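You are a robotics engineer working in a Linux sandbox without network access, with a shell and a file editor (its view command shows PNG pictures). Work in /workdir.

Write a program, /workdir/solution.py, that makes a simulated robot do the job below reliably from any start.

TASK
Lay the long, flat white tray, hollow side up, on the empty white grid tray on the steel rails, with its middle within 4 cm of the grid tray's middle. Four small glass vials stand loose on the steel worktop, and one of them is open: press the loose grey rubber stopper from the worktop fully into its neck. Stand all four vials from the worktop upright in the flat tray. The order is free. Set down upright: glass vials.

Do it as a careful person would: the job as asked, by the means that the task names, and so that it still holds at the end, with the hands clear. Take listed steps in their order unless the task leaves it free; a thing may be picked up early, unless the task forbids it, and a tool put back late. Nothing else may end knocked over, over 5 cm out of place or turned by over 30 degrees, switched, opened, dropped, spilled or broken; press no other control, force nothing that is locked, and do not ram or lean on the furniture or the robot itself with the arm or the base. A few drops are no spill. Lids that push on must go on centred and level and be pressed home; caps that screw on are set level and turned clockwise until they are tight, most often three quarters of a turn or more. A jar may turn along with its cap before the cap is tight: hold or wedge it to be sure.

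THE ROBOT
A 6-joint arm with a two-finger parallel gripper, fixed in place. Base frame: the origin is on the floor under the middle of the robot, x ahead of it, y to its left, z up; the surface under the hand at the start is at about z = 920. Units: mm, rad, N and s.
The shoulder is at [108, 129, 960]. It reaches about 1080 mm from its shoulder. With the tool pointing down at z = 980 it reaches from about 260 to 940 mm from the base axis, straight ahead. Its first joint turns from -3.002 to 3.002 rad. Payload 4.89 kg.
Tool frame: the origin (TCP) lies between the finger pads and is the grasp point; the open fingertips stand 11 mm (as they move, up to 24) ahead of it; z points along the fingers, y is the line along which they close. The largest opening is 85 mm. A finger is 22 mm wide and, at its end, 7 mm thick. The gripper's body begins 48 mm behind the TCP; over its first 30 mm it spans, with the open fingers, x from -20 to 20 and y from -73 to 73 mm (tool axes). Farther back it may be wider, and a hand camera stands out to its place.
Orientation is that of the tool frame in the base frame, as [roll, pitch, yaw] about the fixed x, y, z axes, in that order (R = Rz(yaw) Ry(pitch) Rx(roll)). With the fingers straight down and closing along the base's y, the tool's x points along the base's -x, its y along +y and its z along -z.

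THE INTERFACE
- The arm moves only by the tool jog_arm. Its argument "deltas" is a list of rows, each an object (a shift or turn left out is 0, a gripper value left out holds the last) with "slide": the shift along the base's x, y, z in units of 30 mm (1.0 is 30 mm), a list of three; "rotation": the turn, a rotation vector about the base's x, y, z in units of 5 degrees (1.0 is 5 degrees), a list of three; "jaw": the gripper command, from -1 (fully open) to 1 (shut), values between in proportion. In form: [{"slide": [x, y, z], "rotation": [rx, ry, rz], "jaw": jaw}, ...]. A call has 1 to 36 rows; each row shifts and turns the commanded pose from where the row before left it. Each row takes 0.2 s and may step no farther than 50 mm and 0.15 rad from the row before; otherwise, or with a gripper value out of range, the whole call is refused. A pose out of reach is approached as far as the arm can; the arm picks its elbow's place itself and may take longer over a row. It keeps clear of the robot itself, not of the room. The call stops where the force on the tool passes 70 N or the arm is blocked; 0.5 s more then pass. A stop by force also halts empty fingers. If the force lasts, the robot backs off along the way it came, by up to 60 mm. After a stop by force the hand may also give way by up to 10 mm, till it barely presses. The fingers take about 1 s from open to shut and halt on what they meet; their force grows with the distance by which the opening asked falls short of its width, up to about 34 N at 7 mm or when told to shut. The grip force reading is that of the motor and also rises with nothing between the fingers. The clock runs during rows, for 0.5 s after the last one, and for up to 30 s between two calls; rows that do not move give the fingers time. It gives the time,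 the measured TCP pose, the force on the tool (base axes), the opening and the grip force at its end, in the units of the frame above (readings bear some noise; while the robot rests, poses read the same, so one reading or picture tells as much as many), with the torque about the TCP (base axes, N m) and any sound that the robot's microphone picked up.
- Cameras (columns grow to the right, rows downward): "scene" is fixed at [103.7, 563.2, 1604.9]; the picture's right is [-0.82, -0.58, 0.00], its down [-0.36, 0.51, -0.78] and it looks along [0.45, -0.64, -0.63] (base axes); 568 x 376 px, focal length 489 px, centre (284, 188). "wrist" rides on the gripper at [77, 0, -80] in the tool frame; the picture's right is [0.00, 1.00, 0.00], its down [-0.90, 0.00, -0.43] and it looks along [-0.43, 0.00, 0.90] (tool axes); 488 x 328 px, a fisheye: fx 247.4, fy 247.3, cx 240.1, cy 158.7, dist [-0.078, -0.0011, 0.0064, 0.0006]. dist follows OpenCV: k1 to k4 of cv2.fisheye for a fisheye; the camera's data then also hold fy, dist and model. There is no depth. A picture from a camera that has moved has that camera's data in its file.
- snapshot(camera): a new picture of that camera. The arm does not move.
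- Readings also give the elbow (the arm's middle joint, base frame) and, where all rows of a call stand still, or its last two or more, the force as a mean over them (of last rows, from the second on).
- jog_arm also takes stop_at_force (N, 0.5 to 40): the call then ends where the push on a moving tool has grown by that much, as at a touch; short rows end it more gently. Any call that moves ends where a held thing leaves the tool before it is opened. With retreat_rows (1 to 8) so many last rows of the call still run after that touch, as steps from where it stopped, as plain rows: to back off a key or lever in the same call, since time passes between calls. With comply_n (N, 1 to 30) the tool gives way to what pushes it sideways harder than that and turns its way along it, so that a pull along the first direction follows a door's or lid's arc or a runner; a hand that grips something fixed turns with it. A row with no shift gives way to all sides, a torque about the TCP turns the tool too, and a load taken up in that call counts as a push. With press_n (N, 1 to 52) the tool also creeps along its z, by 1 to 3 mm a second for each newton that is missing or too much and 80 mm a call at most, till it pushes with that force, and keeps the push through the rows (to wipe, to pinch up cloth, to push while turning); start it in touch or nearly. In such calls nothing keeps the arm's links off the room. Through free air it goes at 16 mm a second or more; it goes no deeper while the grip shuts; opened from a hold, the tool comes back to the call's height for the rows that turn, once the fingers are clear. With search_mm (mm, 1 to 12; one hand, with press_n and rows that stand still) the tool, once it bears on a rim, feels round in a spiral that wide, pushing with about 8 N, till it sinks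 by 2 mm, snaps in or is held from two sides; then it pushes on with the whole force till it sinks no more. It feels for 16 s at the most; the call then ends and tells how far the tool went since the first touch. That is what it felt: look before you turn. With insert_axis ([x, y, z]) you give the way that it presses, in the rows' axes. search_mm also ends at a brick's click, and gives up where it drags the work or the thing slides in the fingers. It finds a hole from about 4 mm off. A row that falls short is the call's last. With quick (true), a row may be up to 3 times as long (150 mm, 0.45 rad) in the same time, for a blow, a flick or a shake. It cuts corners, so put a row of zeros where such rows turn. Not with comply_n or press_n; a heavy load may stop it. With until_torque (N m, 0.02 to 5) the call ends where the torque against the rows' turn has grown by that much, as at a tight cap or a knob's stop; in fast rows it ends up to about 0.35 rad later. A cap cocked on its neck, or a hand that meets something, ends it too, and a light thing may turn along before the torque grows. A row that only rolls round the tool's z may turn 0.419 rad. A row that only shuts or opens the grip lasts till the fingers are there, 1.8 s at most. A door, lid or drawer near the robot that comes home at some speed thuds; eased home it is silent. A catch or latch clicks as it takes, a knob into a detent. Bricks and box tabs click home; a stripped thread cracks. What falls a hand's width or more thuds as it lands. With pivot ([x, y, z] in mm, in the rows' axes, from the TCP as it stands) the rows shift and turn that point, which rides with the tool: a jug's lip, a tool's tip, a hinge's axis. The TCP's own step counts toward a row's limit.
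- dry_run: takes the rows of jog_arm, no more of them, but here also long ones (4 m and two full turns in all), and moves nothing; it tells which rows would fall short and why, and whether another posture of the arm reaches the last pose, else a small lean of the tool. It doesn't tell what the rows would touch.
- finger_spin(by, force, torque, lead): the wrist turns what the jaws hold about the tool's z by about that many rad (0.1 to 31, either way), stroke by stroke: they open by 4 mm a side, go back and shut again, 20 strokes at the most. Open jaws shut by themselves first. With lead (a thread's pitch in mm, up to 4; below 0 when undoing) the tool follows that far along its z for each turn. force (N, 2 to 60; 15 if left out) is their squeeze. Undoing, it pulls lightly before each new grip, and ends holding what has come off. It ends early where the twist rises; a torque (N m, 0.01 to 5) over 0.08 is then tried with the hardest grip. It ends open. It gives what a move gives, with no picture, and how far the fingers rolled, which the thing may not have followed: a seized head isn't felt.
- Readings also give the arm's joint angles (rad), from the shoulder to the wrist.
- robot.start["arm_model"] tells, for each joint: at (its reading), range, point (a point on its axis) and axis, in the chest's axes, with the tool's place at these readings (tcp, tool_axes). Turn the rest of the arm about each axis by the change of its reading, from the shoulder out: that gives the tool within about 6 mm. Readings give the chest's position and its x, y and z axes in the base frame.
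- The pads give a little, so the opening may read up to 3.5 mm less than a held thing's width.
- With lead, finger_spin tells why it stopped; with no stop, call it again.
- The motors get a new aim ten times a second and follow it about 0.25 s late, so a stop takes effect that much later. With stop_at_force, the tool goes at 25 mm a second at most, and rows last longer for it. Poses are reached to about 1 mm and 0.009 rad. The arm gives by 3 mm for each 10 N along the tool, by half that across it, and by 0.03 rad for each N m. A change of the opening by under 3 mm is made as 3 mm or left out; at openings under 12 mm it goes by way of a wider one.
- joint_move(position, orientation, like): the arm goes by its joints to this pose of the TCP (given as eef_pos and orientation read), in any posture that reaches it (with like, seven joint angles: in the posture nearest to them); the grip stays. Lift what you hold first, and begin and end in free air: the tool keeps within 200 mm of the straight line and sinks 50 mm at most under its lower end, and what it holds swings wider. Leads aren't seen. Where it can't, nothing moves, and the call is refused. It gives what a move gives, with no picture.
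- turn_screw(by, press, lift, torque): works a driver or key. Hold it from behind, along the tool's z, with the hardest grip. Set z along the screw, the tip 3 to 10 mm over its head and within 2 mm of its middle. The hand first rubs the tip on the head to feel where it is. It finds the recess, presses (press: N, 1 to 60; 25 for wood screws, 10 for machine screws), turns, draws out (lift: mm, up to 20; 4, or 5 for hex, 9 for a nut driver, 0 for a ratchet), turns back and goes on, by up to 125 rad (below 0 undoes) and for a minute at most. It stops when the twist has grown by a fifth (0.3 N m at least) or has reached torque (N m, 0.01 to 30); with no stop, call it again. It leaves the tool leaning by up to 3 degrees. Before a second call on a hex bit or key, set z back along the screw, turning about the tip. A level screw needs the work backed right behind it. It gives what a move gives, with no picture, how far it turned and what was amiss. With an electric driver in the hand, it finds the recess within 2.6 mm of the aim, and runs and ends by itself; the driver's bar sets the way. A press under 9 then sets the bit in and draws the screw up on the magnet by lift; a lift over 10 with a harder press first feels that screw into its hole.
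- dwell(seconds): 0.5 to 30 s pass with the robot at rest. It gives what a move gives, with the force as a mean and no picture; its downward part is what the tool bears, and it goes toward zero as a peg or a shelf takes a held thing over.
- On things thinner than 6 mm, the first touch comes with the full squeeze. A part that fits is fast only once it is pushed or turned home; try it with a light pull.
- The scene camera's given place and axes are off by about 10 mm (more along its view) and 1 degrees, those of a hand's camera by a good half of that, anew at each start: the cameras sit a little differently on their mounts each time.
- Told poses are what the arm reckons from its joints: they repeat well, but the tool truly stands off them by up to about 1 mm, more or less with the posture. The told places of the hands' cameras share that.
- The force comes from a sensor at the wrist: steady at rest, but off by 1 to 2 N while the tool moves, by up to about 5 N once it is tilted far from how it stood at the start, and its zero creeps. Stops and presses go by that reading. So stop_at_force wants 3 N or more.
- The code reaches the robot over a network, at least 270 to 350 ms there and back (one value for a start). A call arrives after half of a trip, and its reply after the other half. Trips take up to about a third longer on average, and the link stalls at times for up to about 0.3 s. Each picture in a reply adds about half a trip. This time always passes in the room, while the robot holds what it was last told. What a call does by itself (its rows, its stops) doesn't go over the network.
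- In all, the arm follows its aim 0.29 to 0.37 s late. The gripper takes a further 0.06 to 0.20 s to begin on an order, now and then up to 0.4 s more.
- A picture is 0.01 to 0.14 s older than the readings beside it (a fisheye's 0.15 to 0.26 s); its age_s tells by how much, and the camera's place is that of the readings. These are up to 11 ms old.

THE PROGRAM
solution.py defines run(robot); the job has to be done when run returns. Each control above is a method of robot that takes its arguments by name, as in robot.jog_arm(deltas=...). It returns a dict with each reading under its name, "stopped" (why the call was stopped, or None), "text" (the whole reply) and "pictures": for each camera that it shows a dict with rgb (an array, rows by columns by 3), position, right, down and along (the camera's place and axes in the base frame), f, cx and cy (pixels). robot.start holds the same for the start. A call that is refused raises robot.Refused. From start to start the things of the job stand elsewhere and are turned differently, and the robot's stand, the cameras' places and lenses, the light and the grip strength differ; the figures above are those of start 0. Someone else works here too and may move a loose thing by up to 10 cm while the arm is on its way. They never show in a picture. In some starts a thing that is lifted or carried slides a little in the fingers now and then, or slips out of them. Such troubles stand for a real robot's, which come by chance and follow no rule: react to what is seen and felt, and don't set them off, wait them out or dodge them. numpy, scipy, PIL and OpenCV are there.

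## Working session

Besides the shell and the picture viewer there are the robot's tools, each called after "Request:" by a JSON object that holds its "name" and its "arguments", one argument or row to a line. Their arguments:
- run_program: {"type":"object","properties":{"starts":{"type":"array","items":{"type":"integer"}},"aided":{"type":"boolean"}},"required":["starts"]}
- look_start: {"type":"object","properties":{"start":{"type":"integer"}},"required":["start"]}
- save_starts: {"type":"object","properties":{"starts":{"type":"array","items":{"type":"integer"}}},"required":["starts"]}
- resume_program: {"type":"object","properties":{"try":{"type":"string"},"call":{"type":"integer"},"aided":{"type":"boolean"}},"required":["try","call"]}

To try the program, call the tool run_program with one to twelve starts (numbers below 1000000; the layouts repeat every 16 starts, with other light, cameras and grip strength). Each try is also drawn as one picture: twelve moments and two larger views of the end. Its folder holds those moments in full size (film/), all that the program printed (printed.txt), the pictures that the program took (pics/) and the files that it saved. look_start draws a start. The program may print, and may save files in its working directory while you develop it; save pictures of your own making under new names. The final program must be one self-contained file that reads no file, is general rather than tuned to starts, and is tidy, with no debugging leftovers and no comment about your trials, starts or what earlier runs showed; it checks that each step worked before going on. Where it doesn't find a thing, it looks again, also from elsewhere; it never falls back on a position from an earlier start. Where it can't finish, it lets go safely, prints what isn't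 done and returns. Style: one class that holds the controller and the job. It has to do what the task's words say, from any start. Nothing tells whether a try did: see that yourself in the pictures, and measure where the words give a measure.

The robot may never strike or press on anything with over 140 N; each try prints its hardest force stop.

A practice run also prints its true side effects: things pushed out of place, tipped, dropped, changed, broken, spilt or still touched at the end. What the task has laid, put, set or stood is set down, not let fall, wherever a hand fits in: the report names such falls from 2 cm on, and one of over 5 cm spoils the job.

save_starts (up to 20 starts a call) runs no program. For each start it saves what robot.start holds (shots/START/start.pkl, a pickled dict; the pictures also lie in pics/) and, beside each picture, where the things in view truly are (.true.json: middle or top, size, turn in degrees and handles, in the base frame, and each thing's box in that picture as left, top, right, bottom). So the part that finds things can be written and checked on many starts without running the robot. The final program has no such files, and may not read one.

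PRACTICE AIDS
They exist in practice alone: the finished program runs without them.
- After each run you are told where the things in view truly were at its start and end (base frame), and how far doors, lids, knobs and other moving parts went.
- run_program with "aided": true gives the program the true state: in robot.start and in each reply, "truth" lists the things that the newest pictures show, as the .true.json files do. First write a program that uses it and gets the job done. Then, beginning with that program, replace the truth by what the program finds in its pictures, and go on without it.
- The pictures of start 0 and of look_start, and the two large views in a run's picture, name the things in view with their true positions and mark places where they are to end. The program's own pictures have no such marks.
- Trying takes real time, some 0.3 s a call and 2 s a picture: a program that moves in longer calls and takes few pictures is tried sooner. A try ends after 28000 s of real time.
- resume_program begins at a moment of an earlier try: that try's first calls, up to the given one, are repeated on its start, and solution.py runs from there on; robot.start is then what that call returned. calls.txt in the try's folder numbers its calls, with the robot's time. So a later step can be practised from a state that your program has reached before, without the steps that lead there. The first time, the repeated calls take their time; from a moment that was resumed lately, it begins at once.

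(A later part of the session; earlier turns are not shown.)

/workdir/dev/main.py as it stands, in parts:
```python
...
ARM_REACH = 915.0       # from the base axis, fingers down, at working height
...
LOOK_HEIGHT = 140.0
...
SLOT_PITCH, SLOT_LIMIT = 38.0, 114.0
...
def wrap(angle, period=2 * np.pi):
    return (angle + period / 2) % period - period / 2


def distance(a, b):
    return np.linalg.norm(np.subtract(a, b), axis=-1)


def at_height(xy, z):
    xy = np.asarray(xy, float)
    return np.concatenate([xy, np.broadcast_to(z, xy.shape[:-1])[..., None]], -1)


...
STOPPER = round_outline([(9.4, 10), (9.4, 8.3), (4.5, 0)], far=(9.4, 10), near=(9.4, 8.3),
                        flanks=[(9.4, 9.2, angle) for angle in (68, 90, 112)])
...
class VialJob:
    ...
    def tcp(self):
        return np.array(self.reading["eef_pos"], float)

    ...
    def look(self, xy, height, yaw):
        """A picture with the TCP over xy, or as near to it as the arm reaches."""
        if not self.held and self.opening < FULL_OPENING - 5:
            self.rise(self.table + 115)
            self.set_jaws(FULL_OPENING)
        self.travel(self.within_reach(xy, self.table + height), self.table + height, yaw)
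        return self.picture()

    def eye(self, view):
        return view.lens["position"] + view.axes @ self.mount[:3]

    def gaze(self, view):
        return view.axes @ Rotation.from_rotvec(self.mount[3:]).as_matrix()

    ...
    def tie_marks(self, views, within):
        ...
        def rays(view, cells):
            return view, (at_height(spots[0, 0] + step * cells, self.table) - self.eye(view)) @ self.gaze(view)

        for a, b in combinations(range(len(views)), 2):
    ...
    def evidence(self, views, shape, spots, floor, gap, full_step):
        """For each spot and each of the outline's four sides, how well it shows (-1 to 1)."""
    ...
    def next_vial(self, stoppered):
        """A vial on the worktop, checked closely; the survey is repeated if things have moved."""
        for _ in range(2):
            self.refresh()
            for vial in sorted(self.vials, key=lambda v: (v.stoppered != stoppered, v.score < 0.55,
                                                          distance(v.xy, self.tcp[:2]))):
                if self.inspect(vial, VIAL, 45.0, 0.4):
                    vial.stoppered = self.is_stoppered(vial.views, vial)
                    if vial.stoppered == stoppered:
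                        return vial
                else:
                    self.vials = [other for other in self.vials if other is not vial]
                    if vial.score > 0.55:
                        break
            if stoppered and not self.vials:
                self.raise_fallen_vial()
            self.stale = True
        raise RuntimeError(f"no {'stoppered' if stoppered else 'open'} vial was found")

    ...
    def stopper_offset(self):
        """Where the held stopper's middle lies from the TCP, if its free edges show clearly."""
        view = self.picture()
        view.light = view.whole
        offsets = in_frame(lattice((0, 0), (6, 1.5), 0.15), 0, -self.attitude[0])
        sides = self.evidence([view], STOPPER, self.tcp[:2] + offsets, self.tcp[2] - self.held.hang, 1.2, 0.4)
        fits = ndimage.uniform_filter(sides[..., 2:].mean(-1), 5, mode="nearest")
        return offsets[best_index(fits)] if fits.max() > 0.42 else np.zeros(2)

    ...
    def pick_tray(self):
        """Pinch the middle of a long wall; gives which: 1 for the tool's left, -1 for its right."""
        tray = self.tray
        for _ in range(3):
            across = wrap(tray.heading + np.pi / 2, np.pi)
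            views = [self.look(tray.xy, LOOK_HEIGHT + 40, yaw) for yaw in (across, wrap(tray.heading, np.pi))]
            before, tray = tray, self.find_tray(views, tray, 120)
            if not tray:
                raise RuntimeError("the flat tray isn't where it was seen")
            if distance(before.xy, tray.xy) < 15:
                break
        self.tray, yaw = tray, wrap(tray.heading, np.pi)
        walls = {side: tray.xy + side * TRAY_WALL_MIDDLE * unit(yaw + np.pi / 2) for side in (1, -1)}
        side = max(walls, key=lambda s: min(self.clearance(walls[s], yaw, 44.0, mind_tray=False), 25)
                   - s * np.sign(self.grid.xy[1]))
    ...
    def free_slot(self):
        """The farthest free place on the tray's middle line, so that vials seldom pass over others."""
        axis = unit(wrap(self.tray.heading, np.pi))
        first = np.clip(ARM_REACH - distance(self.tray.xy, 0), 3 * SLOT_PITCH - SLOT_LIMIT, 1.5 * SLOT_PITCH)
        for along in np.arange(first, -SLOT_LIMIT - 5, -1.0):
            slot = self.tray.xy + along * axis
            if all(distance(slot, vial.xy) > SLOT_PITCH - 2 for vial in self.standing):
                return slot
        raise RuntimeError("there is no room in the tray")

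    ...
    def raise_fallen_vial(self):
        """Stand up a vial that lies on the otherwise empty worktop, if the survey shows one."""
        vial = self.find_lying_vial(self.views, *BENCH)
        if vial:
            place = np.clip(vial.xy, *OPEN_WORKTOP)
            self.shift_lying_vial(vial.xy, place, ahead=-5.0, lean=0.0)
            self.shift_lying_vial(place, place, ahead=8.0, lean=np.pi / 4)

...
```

```bash
cd /workdir; grep -n "lying\|fallen" runs/031_start185/trace.txt | cut -c1-140; cat > /tmp/ed.py <<'E'
p='dev/main.py'; s=open(p).read()
def rep(a,b,n=1):
    global s
    assert s.count(a)==n,(a,s.count(a)); s=s.replace(a,b)
rep('''            return view, (at_height(spots[0, 0] + step * cells, self.table) - self.eye(view)) @ self.gaze(view)
''','''            marks = at_height(spots[0, 0] + step * cells, self.table)
            return view, (marks - self.eye(view)) @ self.gaze(view)
''')
rep('''        sides = self.evidence([view], STOPPER, self.tcp[:2] + offsets, self.tcp[2] - self.held.hang, 1.2, 0.4)
''','''        foot = self.tcp[2] - self.held.hang
        sides = self.evidence([view], STOPPER, self.tcp[:2] + offsets, foot, 1.2, 0.4)
''')
rep('''            across = wrap(tray.heading + np.pi / 2, np.pi)
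            views = [self.look(tray.xy, LOOK_HEIGHT + 40, yaw) for yaw in (across, wrap(tray.heading, np.pi))]
''','''            views = [self.look(tray.xy, LOOK_HEIGHT + 40, wrap(tray.heading + turn, np.pi))
                     for turn in (np.pi / 2, 0.0)]
''')
rep('''        first = np.clip(ARM_REACH - distance(self.tray.xy, 0), 3 * SLOT_PITCH - SLOT_LIMIT, 1.5 * SLOT_PITCH)
''','''        spare_reach = ARM_REACH - distance(self.tray.xy, 0)
        first = np.clip(spare_reach, 3 * SLOT_PITCH - SLOT_LIMIT, 1.5 * SLOT_PITCH)
''')
rep('''        """A vial on the worktop, checked closely; the survey is repeated if things have moved."""
''','''        """A vial on the worktop, checked closely; the survey is repeated if things have moved.

        A fallen vial is stood up once the standing ones are out of the way.
        """
''')
rep('''        """Stand up a vial that lies on the otherwise empty worktop, if the survey shows one."""
''','''        """If the survey shows a lying vial, lay it along x in the open and stand it up there."""
''')
open(p,'w').write(s)
E
python /tmp/ed.py; cp dev/main.py solution.py; python -c "import solution"; grep -n "#" solution.py | grep -v "# -----" | cut -c1-150; grep -n "open(\|truth\|print" solution.py; wc -l solution.py; md5sum solution.py
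```

```text
268:find_lying_vial -> {xy=[556.5, -306.0] floor=920.00 slope=0.00 heading=-1.88 score=0.61}
273:find_lying_vial -> {xy=[556.5, -306.0] floor=920.00 slope=0.00 heading=-1.88 score=0.62}
286:shift_lying_vial -> None
294:find_lying_vial -> {xy=[552.5, -280.0] floor=920.00 slope=0.00 heading=-3.14 score=0.61}
309:shift_lying_vial -> None
310:raise_fallen_vial -> None
16:# The robot.
17:WORKTOP_Z = 920.0       # first guess, until the fingers have touched it
19:TIP_REACH = 24.0        # of nearly shut fingertips beyond the TCP
21:SENSOR_SETBACK = 0.13   # metres from the TCP back to the force sensor
22:ARM_REACH = 915.0       # from the base axis, fingers down, at working height
26:# Heights of the TCP over the worktop.
30:# The middle and half size of the area that is searched, and views over it (x, y, height, yaw in
31:# degrees) that show how the wrist camera sits on its mount.
35:OPEN_WORKTOP = (520, -280), (580, 280)      # corners of the area where the hand has room to lean
37:# The things.
44:TRAY_STEPS = ((149.5, 36.0), (136.0, 25.0))     # half sizes of the two shaded steps inside
49:# How far over a thing's foot the fingertips end when they hold it.
52:# Heights of a carried thing's foot that clear the vials on the worktop, and those in the tray.
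55:# By how much a round thing must fit better at its place than beside it; a mere edge doesn't.
169:        self.mount = np.zeros(6)        # the wrist camera's true shift and turn on its mount
170:        self.lean = 0.0                 # the pitch from straight down that moves aim for
174:        self.standing = []              # the vials in the flat tray
175:        self.plugged = None             # where the vial stands that has got the loose stopper
784:        floor = self.tcp[2] - (TIP_REACH - 2) - TRAY_FLOOR     # open fingers are a little shorter
931:                print(f"Trouble: {trouble}.")
946:        print("Not done: " + "; ".join(undone) + "." if undone else "Done.")
950 solution.py
ce2f450529ba5db1a9bd8921079c1e79  solution.py
```

Request:
{"name": "run_program", "arguments": {
  "starts": [306,307,308,309,310,311,312,313,314,315,316,317]
}}

```text
start 306: the program ran to its end; ended at 455 s after 202 calls; force stops 0; side effects: none; picture: runs/032_start306/film.png
truly, at the start (base frame, mm): flat white tray middle [522.0, 144.0, 929.0], turned 95.0 degrees; central grid tray top top [816.0, -126.0, 948.0], turned -90.0 degrees; glass vial middle [623.0, 445.0, 944.0], turned 124.0 degrees; flat tray well top [522.0, 144.0, 925.0], turned 95.0 degrees; stoppered vial middle [550.0, -155.0, 944.0], turned -90.0 degrees; stoppered vial middle [430.0, -165.0, 944.0], turned -90.0 degrees; stoppered vial middle [530.0, 455.0, 944.0], turned -90.0 degrees; rubber stopper middle [420.0, 200.0, 925.0], turned -90.0 degrees; rubber stopper middle [530.0, 455.0, 966.0], turned -90.0 degrees; lane stop peg middle [720.0, 355.0, 928.0], slid to 0.0 (shut 0.0, open 25.0); rubber stopper middle [550.0, -155.0, 966.0], turned -90.0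 degrees; rubber stopper middle [430.0, -165.0, 966.0], turned -90.0 degrees
truly, at the end (base frame, mm): flat white tray middle [816.0, -127.0, 957.0], turned 180.0 degrees; central grid tray top top [817.0, -126.0, 948.0], turned -90.0 degrees; glass vial middle [799.0, -127.0, 977.0], turned 67.0 degrees; flat tray well top [816.0, -127.0, 953.0], turned 180.0 degrees; stoppered vial middle [873.0, -127.0, 977.0], turned -61.0 degrees; stoppered vial middle [836.0, -127.0, 977.0], turned -55.0 degrees; stoppered vial middle [764.0, -127.0, 977.0], turned -162.0 degrees; rubber stopper middle [799.0, -127.0, 999.0], turned -126.0 degrees; rubber stopper middle [836.0, -127.0, 999.0], turned -55.0 degrees; rubber stopper middle [764.0, -127.0, 999.0], turned -162.0 degrees; rubber stopper middle [873.0, -127.0, 999.0], turned -61.0 degrees; central grid tray middle [817.0, -126.0, 934.0], turned -90.0 degrees
truly, parts that move: lane stop peg slides from 0 (shut) to 25 (open) mm: 0 at the start, 0 to 0 on the way, 0 at the end; doser plunger slides from 0 (shut) to 20 (open) mm: -0 at the start, -0 to -0 on the way, -0 at the end; infeed switch turns from 0 (shut) to 60 (open) degrees: 0 at the start, 0 to 0 on the way, 0 at the end; main switch turns from 0 (shut) to 60 (open) degrees: 60 at the start, 60 to 60 on the way, 60 at the end; outfeed switch turns from 0 (shut) to 60 (open) degrees: 0 at the start, 0 to 0 on the way, 0 at the end; fill button slides from 0 (shut) to 4 (open) mm: -0 at the start, -0 to -0 on the way, -0 at the end; turntable switch turns from 0 (shut) to 60 (open) degrees: 0 at the start, 0 to 0 on the way, 0 at the end; reset button slides from 0 (shut) to 4 (open) mm: -0 at the start, -0 to -0 on the way, -0 at the end
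Done.

start 307: the program ran to its end; ended at 461 s after 202 calls; force stops 0; side effects: none; picture: runs/032_start307/film.png
truly, at the start (base frame, mm): flat white tray middle [469.0, 57.0, 929.0], turned -8.0 degrees; central grid tray top top [866.0, -176.0, 948.0], turned -90.0 degrees; glass vial middle [546.0, 286.0, 944.0], turned 177.0 degrees; flat tray well top [469.0, 57.0, 925.0], turned -8.0 degrees; stoppered vial middle [600.0, -158.0, 944.0], turned -90.0 degrees; stoppered vial middle [480.0, -168.0, 944.0], turned -90.0 degrees; stoppered vial middle [580.0, 452.0, 944.0], turned -90.0 degrees; rubber stopper middle [480.0, -168.0, 966.0], turned -90.0 degrees; rubber stopper middle [600.0, -158.0, 966.0], turned -90.0 degrees; steel dish middle [430.0, -468.0, 929.0], turned -90.0 degrees; central grid tray middle [866.0, -176.0, 934.0], turned -90.0 degrees
truly, at the end (base frame, mm): flat white tray middle [868.0, -177.0, 957.0], turned 0.0 degrees; central grid tray top top [866.0, -176.0, 948.0], turned -90.0 degrees; glass vial middle [823.0, -177.0, 977.0], turned 112.0 degrees; flat tray well top [868.0, -177.0, 953.0], turned 0.0 degrees; stoppered vial middle [895.0, -178.0, 977.0], turned -61.0 degrees; stoppered vial middle [858.0, -178.0, 977.0], turned -51.0 degrees; stoppered vial middle [787.0, -177.0, 977.0], turned -153.0 degrees; rubber stopper middle [858.0, -178.0, 999.0], turned -51.0 degrees; rubber stopper middle [823.0, -177.0, 999.0], turned -139.0 degrees; rubber stopper middle [895.0, -178.0, 999.0], turned -61.0 degrees; rubber stopper middle [787.0, -177.0, 999.0], turned -153.0 degrees; central grid tray middle [866.0, -176.0, 934.0], turned -90.0 degrees
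truly, parts that move: lane stop peg slides from 0 (shut) to 25 (open) mm: 0 at the start, 0 to 0 on the way, 0 at the end; infeed switch turns from 0 (shut) to 60 (open) degrees: 0 at the start, 0 to 0 on the way, 0 at the end; main switch turns from 0 (shut) to 60 (open) degrees: 60 at the start, 60 to 60 on the way, 60 at the end; outfeed switch turns from 0 (shut) to 60 (open) degrees: 0 at the start, 0 to 0 on the way, 0 at the end; fill button slides from 0 (shut) to 4 (open) mm: -0 at the start, -0 to -0 on the way, -0 at the end; turntable switch turns from 0 (shut) to 60 (open) degrees: 0 at the start, 0 to 0 on the way, 0 at the end; doser plunger slides from 0 (shut) to 20 (open) mm: -0 at the start, -0 to -0 on the way, -0 at the end; digital scale tare button slides from 0 (shut) to 2 (open) mm: -0 at the start, -0 to -0 on the way, -0 at the end
Done.

start 308: the program ran to its end; ended at 460 s after 201 calls; force stops 0; side effects: none; picture: runs/032_start308/film.png
truly, at the start (base frame, mm): flat white tray middle [457.0, -52.0, 929.0], turned -65.0 degrees; central grid tray top top [816.0, -176.0, 948.0], turned -90.0 degrees; glass vial middle [449.0, 350.0, 944.0], turned -165.0 degrees; flat tray well top [457.0, -52.0, 925.0], turned -65.0 degrees; stoppered vial middle [550.0, -267.0, 944.0], turned -90.0 degrees; stoppered vial middle [430.0, -277.0, 944.0], turned -90.0 degrees; stoppered vial middle [530.0, 343.0, 944.0], turned -90.0 degrees; rubber stopper middle [420.0, 150.0, 925.0], turned -90.0 degrees; rubber stopper middle [530.0, 343.0, 966.0], turned -90.0 degrees; lane stop peg middle [720.0, 305.0, 928.0], slid to 0.0 (shut 0.0, open 25.0)
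truly, at the end (base frame, mm): flat white tray middle [818.0, -176.0, 957.0], turned 0.0 degrees; central grid tray top top [816.0, -176.0, 948.0], turned -90.0 degrees; glass vial middle [766.0, -175.0, 977.0], turned 112.0 degrees; flat tray well top [818.0, -176.0, 953.0], turned 0.0 degrees; stoppered vial middle [876.0, -175.0, 977.0], turned -15.0 degrees; stoppered vial middle [839.0, -175.0, 977.0], turned -24.0 degrees; stoppered vial middle [804.0, -176.0, 977.0], turned -158.0 degrees; rubber stopper middle [804.0, -176.0, 999.0], turned -158.0 degrees; rubber stopper middle [839.0, -175.0, 999.0], turned -24.0 degrees; rubber stopper middle [766.0, -175.0, 999.0], turned -169.0 degrees; rubber stopper middle [876.0, -175.0, 999.0], turned -15.0 degrees; central grid tray middle [816.0, -176.0, 934.0], turned -90.0 degrees
truly, parts that move: lane stop peg slides from 0 (shut) to 25 (open) mm: 0 at the start, 0 to 0 on the way, 0 at the end; digital scale tare button slides from 0 (shut) to 2 (open) mm: -0 at the start, -0 to -0 on the way, -0 at the end; doser plunger slides from 0 (shut) to 20 (open) mm: -0 at the start, -0 to -0 on the way, -0 at the end; infeed switch turns from 0 (shut) to 60 (open) degrees: 0 at the start, 0 to 0 on the way, 0 at the end; main switch turns from 0 (shut) to 60 (open) degrees: 60 at the start, 60 to 60 on the way, 60 at the end; outfeed switch turns from 0 (shut) to 60 (open) degrees: 0 at the start, 0 to 0 on the way, 0 at the end; fill button slides from 0 (shut) to 4 (open) mm: -0 at the start, -0 to -0 on the way, -0 at the end; turntable switch turns from 0 (shut) to 60 (open) degrees: 0 at the start, 0 to 0 on the way, 0 at the end
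Done.

start 309: the program ran to its end; ended at 448 s after 199 calls; force stops 0; side effects: none; picture: runs/032_start309/film.png
truly, at the start (base frame, mm): flat white tray middle [523.0, 2.0, 929.0], turned -18.0 degrees; central grid tray top top [916.0, -176.0, 948.0], turned -90.0 degrees; glass vial middle [722.0, 433.0, 944.0], turned -52.0 degrees; flat tray well top [523.0, 2.0, 925.0], turned -18.0 degrees; stoppered vial middle [650.0, -301.0, 944.0], turned -90.0 degrees; stoppered vial middle [530.0, -311.0, 944.0], turned -90.0 degrees; stoppered vial middle [630.0, 309.0, 944.0], turned -90.0 degrees; rubber stopper middle [520.0, 150.0, 925.0], turned -90.0 degrees; rubber stopper middle [530.0, -311.0, 966.0], turned -90.0 degrees; rubber stopper middle [630.0, 309.0, 966.0], turned -90.0 degrees; rubber stopper middle [650.0, -301.0, 966.0], turned -90.0 degrees
truly, at the end (base frame, mm): flat white tray middle [899.0, -171.0, 957.0], turned 0.0 degrees; central grid tray top top [917.0, -176.0, 948.0], turned -90.0 degrees; glass vial middle [786.0, -170.0, 977.0], turned -113.0 degrees; flat tray well top [899.0, -171.0, 953.0], turned 0.0 degrees; stoppered vial middle [899.0, -170.0, 977.0], turned -40.0 degrees; stoppered vial middle [863.0, -169.0, 977.0], turned -29.0 degrees; stoppered vial middle [824.0, -169.0, 977.0], turned -140.0 degrees; rubber stopper middle [863.0, -169.0, 999.0], turned -29.0 degrees; rubber stopper middle [824.0, -169.0, 999.0], turned -140.0 degrees; rubber stopper middle [899.0, -170.0, 999.0], turned -40.0 degrees; rubber stopper middle [786.0, -170.0, 999.0], turned -120.0 degrees; central grid tray middle [917.0, -176.0, 934.0], turned -90.0 degrees
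truly, parts that move: lane stop peg slides from 0 (shut) to 25 (open) mm: 0 at the start, 0 to 0 on the way, 0 at the end; digital scale tare button slides from 0 (shut) to 2 (open) mm: -0 at the start, -0 to -0 on the way, -0 at the end; infeed switch turns from 0 (shut) to 60 (open) degrees: 0 at the start, 0 to 0 on the way, 0 at the end; main switch turns from 0 (shut) to 60 (open) degrees: 60 at the start, 60 to 60 on the way, 60 at the end; outfeed switch turns from 0 (shut) to 60 (open) degrees: 0 at the start, 0 to 0 on the way, 0 at the end; fill button slides from 0 (shut) to 4 (open) mm: -0 at the start, -0 to -0 on the way, -0 at the end; turntable switch turns from 0 (shut) to 60 (open) degrees: 0 at the start, 0 to 0 on the way, 0 at the end; reset button slides from 0 (shut) to 4 (open) mm: -0 at the start, -0 to -0 on the way, -0 at the end
Done.

start 310: the program ran to its end; ended at 472 s after 206 calls; force stops 0; side effects: none; picture: runs/032_start310/film.png
truly, at the start (base frame, mm): flat white tray middle [521.0, 78.0, 929.0], turned 175.0 degrees; central grid tray top top [916.0, -126.0, 948.0], turned -90.0 degrees; glass vial middle [591.0, 605.0, 944.0], turned 48.0 degrees; flat tray well top [521.0, 78.0, 925.0], turned 175.0 degrees; stoppered vial middle [650.0, -125.0, 944.0], turned -90.0 degrees; stoppered vial middle [530.0, -135.0, 944.0], turned -90.0 degrees; stoppered vial middle [630.0, 485.0, 944.0], turned -90.0 degrees; rubber stopper middle [520.0, 200.0, 925.0], turned -90.0 degrees; rubber stopper middle [630.0, 485.0, 966.0], turned -90.0 degrees
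truly, at the end (base frame, mm): flat white tray middle [908.0, -123.0, 957.0], turned 180.0 degrees; central grid tray top top [916.0, -126.0, 948.0], turned -90.0 degrees; glass vial middle [798.0, -122.0, 977.0], turned -43.0 degrees; flat tray well top [908.0, -123.0, 953.0], turned 180.0 degrees; stoppered vial middle [907.0, -122.0, 977.0], turned -67.0 degrees; stoppered vial middle [873.0, -122.0, 977.0], turned -61.0 degrees; stoppered vial middle [836.0, -122.0, 977.0], turned -169.0 degrees; rubber stopper middle [873.0, -122.0, 999.0], turned -61.0 degrees; rubber stopper middle [836.0, -122.0, 999.0], turned -169.0 degrees; rubber stopper middle [907.0, -122.0, 999.0], turned -67.0 degrees; rubber stopper middle [798.0, -122.0, 999.0], turned -135.0 degrees; central grid tray middle [917.0, -126.0, 934.0], turned -90.0 degrees
truly, parts that move: lane stop peg slides from 0 (shut) to 25 (open) mm: 0 at the start, 0 to 0 on the way, 0 at the end; doser plunger slides from 0 (shut) to 20 (open) mm: -0 at the start, -0 to -0 on the way, -0 at the end; infeed switch turns from 0 (shut) to 60 (open) degrees: 0 at the start, 0 to 0 on the way, 0 at the end; main switch turns from 0 (shut) to 60 (open) degrees: 60 at the start, 60 to 60 on the way, 60 at the end; outfeed switch turns from 0 (shut) to 60 (open) degrees: 0 at the start, 0 to 0 on the way, 0 at the end; fill button slides from 0 (shut) to 4 (open) mm: -0 at the start, -0 to -0 on the way, -0 at the end; turntable switch turns from 0 (shut) to 60 (open) degrees: 0 at the start, 0 to 0 on the way, 0 at the end; reset button slides from 0 (shut) to 4 (open) mm: -0 at the start, -0 to -0 on the way, -0 at the end
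Done.

start 311: the program ran to its end; ended at 453 s after 197 calls; force stops 0; side effects: none; picture: runs/032_start311/film.png
truly, at the start (base frame, mm): flat white tray middle [613.0, -311.0, 929.0], turned -176.0 degrees; central grid tray top top [916.0, -126.0, 948.0], turned -90.0 degrees; glass vial middle [681.0, -90.0, 944.0], turned 161.0 degrees; flat tray well top [613.0, -311.0, 925.0], turned -176.0 degrees; stoppered vial middle [650.0, -482.0, 944.0], turned -90.0 degrees; stoppered vial middle [530.0, -492.0, 944.0], turned -90.0 degrees; stoppered vial middle [630.0, 128.0, 944.0], turned -90.0 degrees; rubber stopper middle [530.0, -492.0, 966.0], turned -90.0 degrees; rubber stopper middle [650.0, -482.0, 966.0], turned -90.0 degrees; rubber stopper middle [630.0, 128.0, 966.0], turned -90.0 degrees; infeed switch middle [628.0, -625.0, 991.0], turned to 0.0 degrees (shut 0.0, open 60.0)
truly, at the end (base frame, mm): flat white tray middle [907.0, -125.0, 957.0], turned 180.0 degrees; central grid tray top top [916.0, -126.0, 948.0], turned -90.0 degrees; glass vial middle [905.0, -124.0, 977.0], turned -179.0 degrees; flat tray well top [907.0, -125.0, 953.0], turned 180.0 degrees; stoppered vial middle [831.0, -125.0, 977.0], turned -23.0 degrees; stoppered vial middle [794.0, -124.0, 977.0], turned -1.0 degrees; stoppered vial middle [869.0, -125.0, 977.0], turned -112.0 degrees; rubber stopper middle [869.0, -125.0, 999.0], turned -112.0 degrees; rubber stopper middle [831.0, -125.0, 999.0], turned -23.0 degrees; rubber stopper middle [905.0, -124.0, 999.0], turned -123.0 degrees; rubber stopper middle [794.0, -124.0, 999.0], turned -1.0 degrees; central grid tray middle [916.0, -126.0, 934.0], turned -90.0 degrees
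truly, parts that move: infeed switch turns from 0 (shut) to 60 (open) degrees: 0 at the start, 0 to 0 on the way, 0 at the end; lane stop peg slides from 0 (shut) to 25 (open) mm: 0 at the start, 0 to 0 on the way, 0 at the end; main switch turns from 0 (shut) to 60 (open) degrees: 60 at the start, 60 to 60 on the way, 60 at the end; outfeed switch turns from 0 (shut) to 60 (open) degrees: 0 at the start, 0 to 0 on the way, 0 at the end; fill button slides from 0 (shut) to 4 (open) mm: -0 at the start, -0 to -0 on the way, -0 at the end; turntable switch turns from 0 (shut) to 60 (open) degrees: 0 at the start, 0 to 0 on the way, 0 at the end; reset button slides from 0 (shut) to 4 (open) mm: -0 at the start, -0 to -0 on the way, -0 at the end; doser plunger slides from 0 (shut) to 20 (open) mm: -0 at the start, -0 to -0 on the way, -0 at the end
Done.

start 312: the program ran to its end; ended at 479 s after 220 calls; force stops 0; side effects: none; picture: runs/032_start312/film.png
truly, at the start (base frame, mm): flat white tray middle [587.0, -39.0, 929.0], turned 178.0 degrees; central grid tray top top [916.0, -76.0, 948.0], turned -90.0 degrees; glass vial middle [605.0, 301.0, 944.0], turned -173.0 degrees; flat tray well top [587.0, -39.0, 925.0], turned 178.0 degrees; stoppered vial middle [650.0, -401.0, 944.0], turned -90.0 degrees; stoppered vial middle [530.0, -411.0, 944.0], turned -90.0 degrees; stoppered vial middle [630.0, 209.0, 944.0], turned -90.0 degrees; rubber stopper middle [530.0, -411.0, 966.0], turned -90.0 degrees; rubber stopper middle [650.0, -401.0, 966.0], turned -90.0 degrees
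truly, at the end (base frame, mm): flat white tray middle [911.0, -76.0, 957.0], turned 180.0 degrees; central grid tray top top [916.0, -76.0, 948.0], turned -90.0 degrees; glass vial middle [800.0, -76.0, 977.0], turned 137.0 degrees; flat tray well top [911.0, -76.0, 953.0], turned 180.0 degrees; stoppered vial middle [910.0, -76.0, 977.0], turned -29.0 degrees; stoppered vial middle [836.0, -76.0, 977.0], turned -11.0 degrees; stoppered vial middle [873.0, -76.0, 977.0], turned -130.0 degrees; rubber stopper middle [873.0, -76.0, 999.0], turned -130.0 degrees; rubber stopper middle [836.0, -76.0, 999.0], turned -11.0 degrees; rubber stopper middle [910.0, -76.0, 999.0], turned -29.0 degrees; rubber stopper middle [800.0, -76.0, 999.0], turned -139.0 degrees; central grid tray middle [916.0, -76.0, 934.0], turned -90.0 degrees
truly, parts that move: lane stop peg slides from 0 (shut) to 25 (open) mm: 0 at the start, 0 to 0 on the way, 0 at the end; infeed switch turns from 0 (shut) to 60 (open) degrees: 0 at the start, 0 to 0 on the way, 0 at the end; outfeed switch turns from 0 (shut) to 60 (open) degrees: 0 at the start, 0 to 0 on the way, 0 at the end; main switch turns from 0 (shut) to 60 (open) degrees: 60 at the start, 60 to 60 on the way, 60 at the end; fill button slides from 0 (shut) to 4 (open) mm: -0 at the start, -0 to -0 on the way, -0 at the end; turntable switch turns from 0 (shut) to 60 (open) degrees: 0 at the start, 0 to 0 on the way, 0 at the end; reset button slides from 0 (shut) to 4 (open) mm: -0 at the start, -0 to -0 on the way, -0 at the end; light switch turns from 0 (shut) to 60 (open) degrees: 60 at the start, 60 to 60 on the way, 60 at the end
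Done.

start 313: the program ran to its end; ended at 636 s after 293 calls; force stops 0; side effects: none; picture: runs/032_start313/film.png
truly, at the start (base frame, mm): flat white tray middle [519.0, -128.0, 929.0], turned -12.0 degrees; central grid tray top top [816.0, -76.0, 948.0], turned -90.0 degrees; glass vial middle [574.0, 26.0, 944.0], turned -150.0 degrees; flat tray well top [519.0, -128.0, 925.0], turned -12.0 degrees; stoppered vial middle [550.0, -300.0, 944.0], turned -90.0 degrees; stoppered vial middle [430.0, -310.0, 944.0], turned -90.0 degrees; stoppered vial middle [530.0, 310.0, 944.0], turned -90.0 degrees; rubber stopper middle [430.0, -310.0, 966.0], turned -90.0 degrees; rubber stopper middle [550.0, -300.0, 966.0], turned -90.0 degrees; infeed switch middle [528.0, -575.0, 991.0], turned to 0.0 degrees (shut 0.0, open 60.0); main switch middle [602.0, -575.0, 991.0], turned to 60.0 degrees (shut 0.0, open 60.0)
truly, at the end (base frame, mm): flat white tray middle [815.0, -76.0, 957.0], turned 0.0 degrees; central grid tray top top [817.0, -76.0, 948.0], turned -90.0 degrees; glass vial middle [873.0, -76.0, 977.0], turned -158.0 degrees; flat tray well top [815.0, -76.0, 953.0], turned 0.0 degrees; stoppered vial middle [837.0, -76.0, 977.0], turned -22.0 degrees; stoppered vial middle [802.0, -75.0, 977.0], turned -22.0 degrees; stoppered vial middle [765.0, -75.0, 977.0], turned -151.0 degrees; rubber stopper middle [802.0, -75.0, 999.0], turned -22.0 degrees; rubber stopper middle [837.0, -76.0, 999.0], turned -22.0 degrees; rubber stopper middle [765.0, -75.0, 999.0], turned -151.0 degrees; rubber stopper middle [873.0, -76.0, 999.0], turned -126.0 degrees; central grid tray middle [817.0, -76.0, 934.0], turned -90.0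 degrees
truly, parts that move: infeed switch turns from 0 (shut) to 60 (open) degrees: 0 at the start, 0 to 0 on the way, 0 at the end; main switch turns from 0 (shut) to 60 (open) degrees: 60 at the start, 60 to 60 on the way, 60 at the end; lane stop peg slides from 0 (shut) to 25 (open) mm: 0 at the start, 0 to 0 on the way, 0 at the end; outfeed switch turns from 0 (shut) to 60 (open) degrees: 0 at the start, 0 to 0 on the way, 0 at the end; fill button slides from 0 (shut) to 4 (open) mm: -0 at the start, -0 to -0 on the way, -0 at the end; turntable switch turns from 0 (shut) to 60 (open) degrees: 0 at the start, 0 to 0 on the way, 0 at the end; reset button slides from 0 (shut) to 4 (open) mm: -0 at the start, -0 to -0 on the way, -0 at the end; doser plunger slides from 0 (shut) to 20 (open) mm: -0 at the start, -0 to -0 on the way, -0 at the end
Trouble: the flat tray slipped out of the fingers.
Trouble: the vial slipped out of the fingers.
Done.

start 314: the program ran to its end; ended at 447 s after 200 calls; force stops 0; side effects: none; picture: runs/032_start314/film.png
truly, at the start (base frame, mm): flat white tray middle [457.0, -163.0, 929.0], turned 170.0 degrees; central grid tray top top [816.0, -176.0, 948.0], turned -90.0 degrees; glass vial middle [503.0, 213.0, 944.0], turned 115.0 degrees; flat tray well top [457.0, -163.0, 925.0], turned 170.0 degrees; stoppered vial middle [550.0, -285.0, 944.0], turned -90.0 degrees; stoppered vial middle [430.0, -295.0, 944.0], turned -90.0 degrees; stoppered vial middle [530.0, 325.0, 944.0], turned -90.0 degrees; rubber stopper middle [420.0, 150.0, 925.0], turned -90.0 degrees; rubber stopper middle [530.0, 325.0, 966.0], turned -90.0 degrees
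truly, at the end (base frame, mm): flat white tray middle [817.0, -177.0, 957.0], turned -180.0 degrees; central grid tray top top [816.0, -176.0, 948.0], turned -90.0 degrees; glass vial middle [803.0, -176.0, 977.0], turned 66.0 degrees; flat tray well top [817.0, -177.0, 953.0], turned -180.0 degrees; stoppered vial middle [875.0, -176.0, 977.0], turned -39.0 degrees; stoppered vial middle [840.0, -177.0, 977.0], turned -22.0 degrees; stoppered vial middle [767.0, -177.0, 977.0], turned -151.0 degrees; rubber stopper middle [803.0, -176.0, 999.0], turned -131.0 degrees; rubber stopper middle [840.0, -177.0, 999.0], turned -22.0 degrees; rubber stopper middle [767.0, -177.0, 999.0], turned -151.0 degrees; rubber stopper middle [875.0, -176.0, 999.0], turned -39.0 degrees; central grid tray middle [816.0, -176.0, 934.0], turned -90.0 degrees
truly, parts that move: lane stop peg slides from 0 (shut) to 25 (open) mm: 0 at the start, 0 to 0 on the way, 0 at the end; doser plunger slides from 0 (shut) to 20 (open) mm: -0 at the start, -0 to -0 on the way, -0 at the end; digital scale tare button slides from 0 (shut) to 2 (open) mm: -0 at the start, -0 to -0 on the way, -0 at the end; infeed switch turns from 0 (shut) to 60 (open) degrees: 0 at the start, 0 to 0 on the way, 0 at the end; main switch turns from 0 (shut) to 60 (open) degrees: 60 at the start, 60 to 60 on the way, 60 at the end; outfeed switch turns from 0 (shut) to 60 (open) degrees: 0 at the start, 0 to 0 on the way, 0 at the end; fill button slides from 0 (shut) to 4 (open) mm: -0 at the start, -0 to -0 on the way, -0 at the end; turntable switch turns from 0 (shut) to 60 (open) degrees: 0 at the start, 0 to 0 on the way, 0 at the end
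Done.

start 315: the program ran to its end; ended at 470 s after 215 calls; force stops 0; side effects: none; picture: runs/032_start315/film.png
truly, at the start (base frame, mm): flat white tray middle [506.0, -126.0, 929.0], turned 157.0 degrees; central grid tray top top [816.0, -176.0, 948.0], turned -90.0 degrees; glass vial middle [599.0, 25.0, 944.0], turned 97.0 degrees; flat tray well top [506.0, -126.0, 925.0], turned 157.0 degrees; stoppered vial middle [550.0, -318.0, 944.0], turned -90.0 degrees; stoppered vial middle [430.0, -328.0, 944.0], turned -90.0 degrees; stoppered vial middle [530.0, 292.0, 944.0], turned -90.0 degrees; rubber stopper middle [420.0, 150.0, 925.0], turned -90.0 degrees; rubber stopper middle [530.0, 292.0, 966.0], turned -90.0 degrees; central grid tray middle [816.0, -176.0, 934.0], turned -90.0 degrees; rubber stopper middle [550.0, -318.0, 966.0], turned -90.0 degrees; lane stop peg middle [720.0, 305.0, 928.0], slid to 0.0 (shut 0.0, open 25.0); rubber stopper middle [430.0, -328.0, 966.0], turned -90.0 degrees
truly, at the end (base frame, mm): flat white tray middle [815.0, -176.0, 957.0], turned -180.0 degrees; central grid tray top top [817.0, -176.0, 948.0], turned -90.0 degrees; glass vial middle [836.0, -175.0, 977.0], turned 98.0 degrees; flat tray well top [815.0, -176.0, 953.0], turned -180.0 degrees; stoppered vial middle [873.0, -175.0, 977.0], turned -29.0 degrees; stoppered vial middle [798.0, -176.0, 977.0], turned -23.0 degrees; stoppered vial middle [760.0, -175.0, 977.0], turned -151.0 degrees; rubber stopper middle [798.0, -176.0, 999.0], turned -23.0 degrees; rubber stopper middle [836.0, -175.0, 999.0], turned -134.0 degrees; rubber stopper middle [760.0, -175.0, 999.0], turned -151.0 degrees; rubber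 stopper middle [873.0, -175.0, 999.0], turned -29.0 degrees; central grid tray middle [817.0, -176.0, 934.0], turned -90.0 degrees
truly, parts that move: lane stop peg slides from 0 (shut) to 25 (open) mm: 0 at the start, 0 to 0 on the way, 0 at the end; digital scale tare button slides from 0 (shut) to 2 (open) mm: -0 at the start, -0 to -0 on the way, -0 at the end; doser plunger slides from 0 (shut) to 20 (open) mm: -0 at the start, -0 to -0 on the way, -0 at the end; infeed switch turns from 0 (shut) to 60 (open) degrees: 0 at the start, 0 to 0 on the way, 0 at the end; main switch turns from 0 (shut) to 60 (open) degrees: 60 at the start, 60 to 60 on the way, 60 at the end; outfeed switch turns from 0 (shut) to 60 (open) degrees: 0 at the start, 0 to 0 on the way, 0 at the end; fill button slides from 0 (shut) to 4 (open) mm: -0 at the start, -0 to -0 on the way, -0 at the end; turntable switch turns from 0 (shut) to 60 (open) degrees: 0 at the start, 0 to 0 on the way, 0 at the end
Done.

start 316: the program ran to its end; ended at 477 s after 210 calls; force stops 0; side effects: none; picture: runs/032_start316/film.png
truly, at the start (base frame, mm): flat white tray middle [520.0, -307.0, 929.0], turned 170.0 degrees; central grid tray top top [866.0, -126.0, 948.0], turned -90.0 degrees; glass vial middle [641.0, -85.0, 944.0], turned 16.0 degrees; flat tray well top [520.0, -307.0, 925.0], turned 170.0 degrees; stoppered vial middle [600.0, -497.0, 944.0], turned -90.0 degrees; stoppered vial middle [480.0, -507.0, 944.0], turned -90.0 degrees; stoppered vial middle [580.0, 113.0, 944.0], turned -90.0 degrees; rubber stopper middle [480.0, -507.0, 966.0], turned -90.0 degrees; rubber stopper middle [600.0, -497.0, 966.0], turned -90.0 degrees
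truly, at the end (base frame, mm): flat white tray middle [867.0, -127.0, 957.0], turned -180.0 degrees; central grid tray top top [866.0, -126.0, 948.0], turned -90.0 degrees; glass vial middle [905.0, -127.0, 977.0], turned 25.0 degrees; flat tray well top [867.0, -127.0, 953.0], turned -180.0 degrees; stoppered vial middle [831.0, -127.0, 977.0], turned -11.0 degrees; stoppered vial middle [794.0, -128.0, 977.0], turned 0.0 degrees; stoppered vial middle [870.0, -127.0, 977.0], turned -111.0 degrees; rubber stopper middle [870.0, -127.0, 999.0], turned -111.0 degrees; rubber stopper middle [831.0, -127.0, 999.0], turned -11.0 degrees; rubber stopper middle [905.0, -127.0, 999.0], turned -149.0 degrees; rubber stopper middle [794.0, -128.0, 999.0], turned 0.0 degrees; central grid tray middle [866.0, -126.0, 934.0], turned -90.0 degrees
truly, parts that move: lane stop peg slides from 0 (shut) to 25 (open) mm: 0 at the start, 0 to 0 on the way, 0 at the end; infeed switch turns from 0 (shut) to 60 (open) degrees: 0 at the start, 0 to 0 on the way, 0 at the end; main switch turns from 0 (shut) to 60 (open) degrees: 60 at the start, 60 to 60 on the way, 60 at the end; outfeed switch turns from 0 (shut) to 60 (open) degrees: 0 at the start, 0 to 0 on the way, 0 at the end; fill button slides from 0 (shut) to 4 (open) mm: -0 at the start, -0 to -0 on the way, -0 at the end; turntable switch turns from 0 (shut) to 60 (open) degrees: 0 at the start, 0 to 0 on the way, 0 at the end; reset button slides from 0 (shut) to 4 (open) mm: -0 at the start, -0 to -0 on the way, -0 at the end; doser plunger slides from 0 (shut) to 20 (open) mm: -0 at the start, -0 to -0 on the way, -0 at the end
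Done.

start 317: the program ran to its end; ended at 445 s after 195 calls; force stops 0; side effects: none; picture: runs/032_start317/film.png
truly, at the start (base frame, mm): flat white tray middle [475.0, -21.0, 929.0], turned -174.0 degrees; central grid tray top top [816.0, -126.0, 948.0], turned -90.0 degrees; glass vial middle [523.0, 223.0, 944.0], turned 39.0 degrees; flat tray well top [475.0, -21.0, 925.0], turned -174.0 degrees; stoppered vial middle [550.0, -207.0, 944.0], turned -90.0 degrees; stoppered vial middle [430.0, -217.0, 944.0], turned -90.0 degrees; stoppered vial middle [530.0, 403.0, 944.0], turned -90.0 degrees; rubber stopper middle [430.0, -217.0, 966.0], turned -90.0 degrees; rubber stopper middle [550.0, -207.0, 966.0], turned -90.0 degrees; rubber stopper middle [420.0, 200.0, 925.0], turned -90.0 degrees
truly, at the end (base frame, mm): flat white tray middle [817.0, -127.0, 957.0], turned 180.0 degrees; central grid tray top top [817.0, -126.0, 948.0], turned -90.0 degrees; glass vial middle [802.0, -127.0, 977.0], turned -34.0 degrees; flat tray well top [817.0, -127.0, 953.0], turned 180.0 degrees; stoppered vial middle [874.0, -126.0, 977.0], turned -51.0 degrees; stoppered vial middle [838.0, -127.0, 977.0], turned -40.0 degrees; stoppered vial middle [765.0, -126.0, 977.0], turned -158.0 degrees; rubber stopper middle [802.0, -127.0, 999.0], turned -159.0 degrees; rubber stopper middle [838.0, -127.0, 999.0], turned -40.0 degrees; rubber stopper middle [765.0, -126.0, 999.0], turned -158.0 degrees; rubber stopper middle [874.0, -126.0, 999.0], turned -51.0 degrees; central grid tray middle [817.0, -126.0, 934.0], turned -90.0 degrees
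truly, parts that move: lane stop peg slides from 0 (shut) to 25 (open) mm: 0 at the start, 0 to 0 on the way, 0 at the end; infeed switch turns from 0 (shut) to 60 (open) degrees: 0 at the start, 0 to 0 on the way, 0 at the end; main switch turns from 0 (shut) to 60 (open) degrees: 60 at the start, 60 to 60 on the way, 60 at the end; outfeed switch turns from 0 (shut) to 60 (open) degrees: 0 at the start, 0 to 0 on the way, 0 at the end; fill button slides from 0 (shut) to 4 (open) mm: -0 at the start, -0 to -0 on the way, -0 at the end; turntable switch turns from 0 (shut) to 60 (open) degrees: 0 at the start, 0 to 0 on the way, 0 at the end; reset button slides from 0 (shut) to 4 (open) mm: -0 at the start, -0 to -0 on the way, -0 at the end; doser plunger slides from 0 (shut) to 20 (open) mm: -0 at the start, -0 to -0 on the way, -0 at the end
Done.
```

```bash
cd /workdir && md5sum solution.py && wc -l solution.py && ls runs | tail -15 && ls runs/032_start313 && cat runs/032_start313/printed.txt
```

```text
ce2f450529ba5db1a9bd8921079c1e79  solution.py
950 solution.py
030_start43
030_start45
031_start185
032_start306
032_start307
032_start308
032_start309
032_start310
032_start311
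032_start312
032_start313
032_start314
032_start315
032_start316
032_start317
calls.txt
film
film.png
pics
printed.txt
solution.py
Trouble: the flat tray slipped out of the fingers.
Trouble: the vial slipped out of the fingers.
Done.
```

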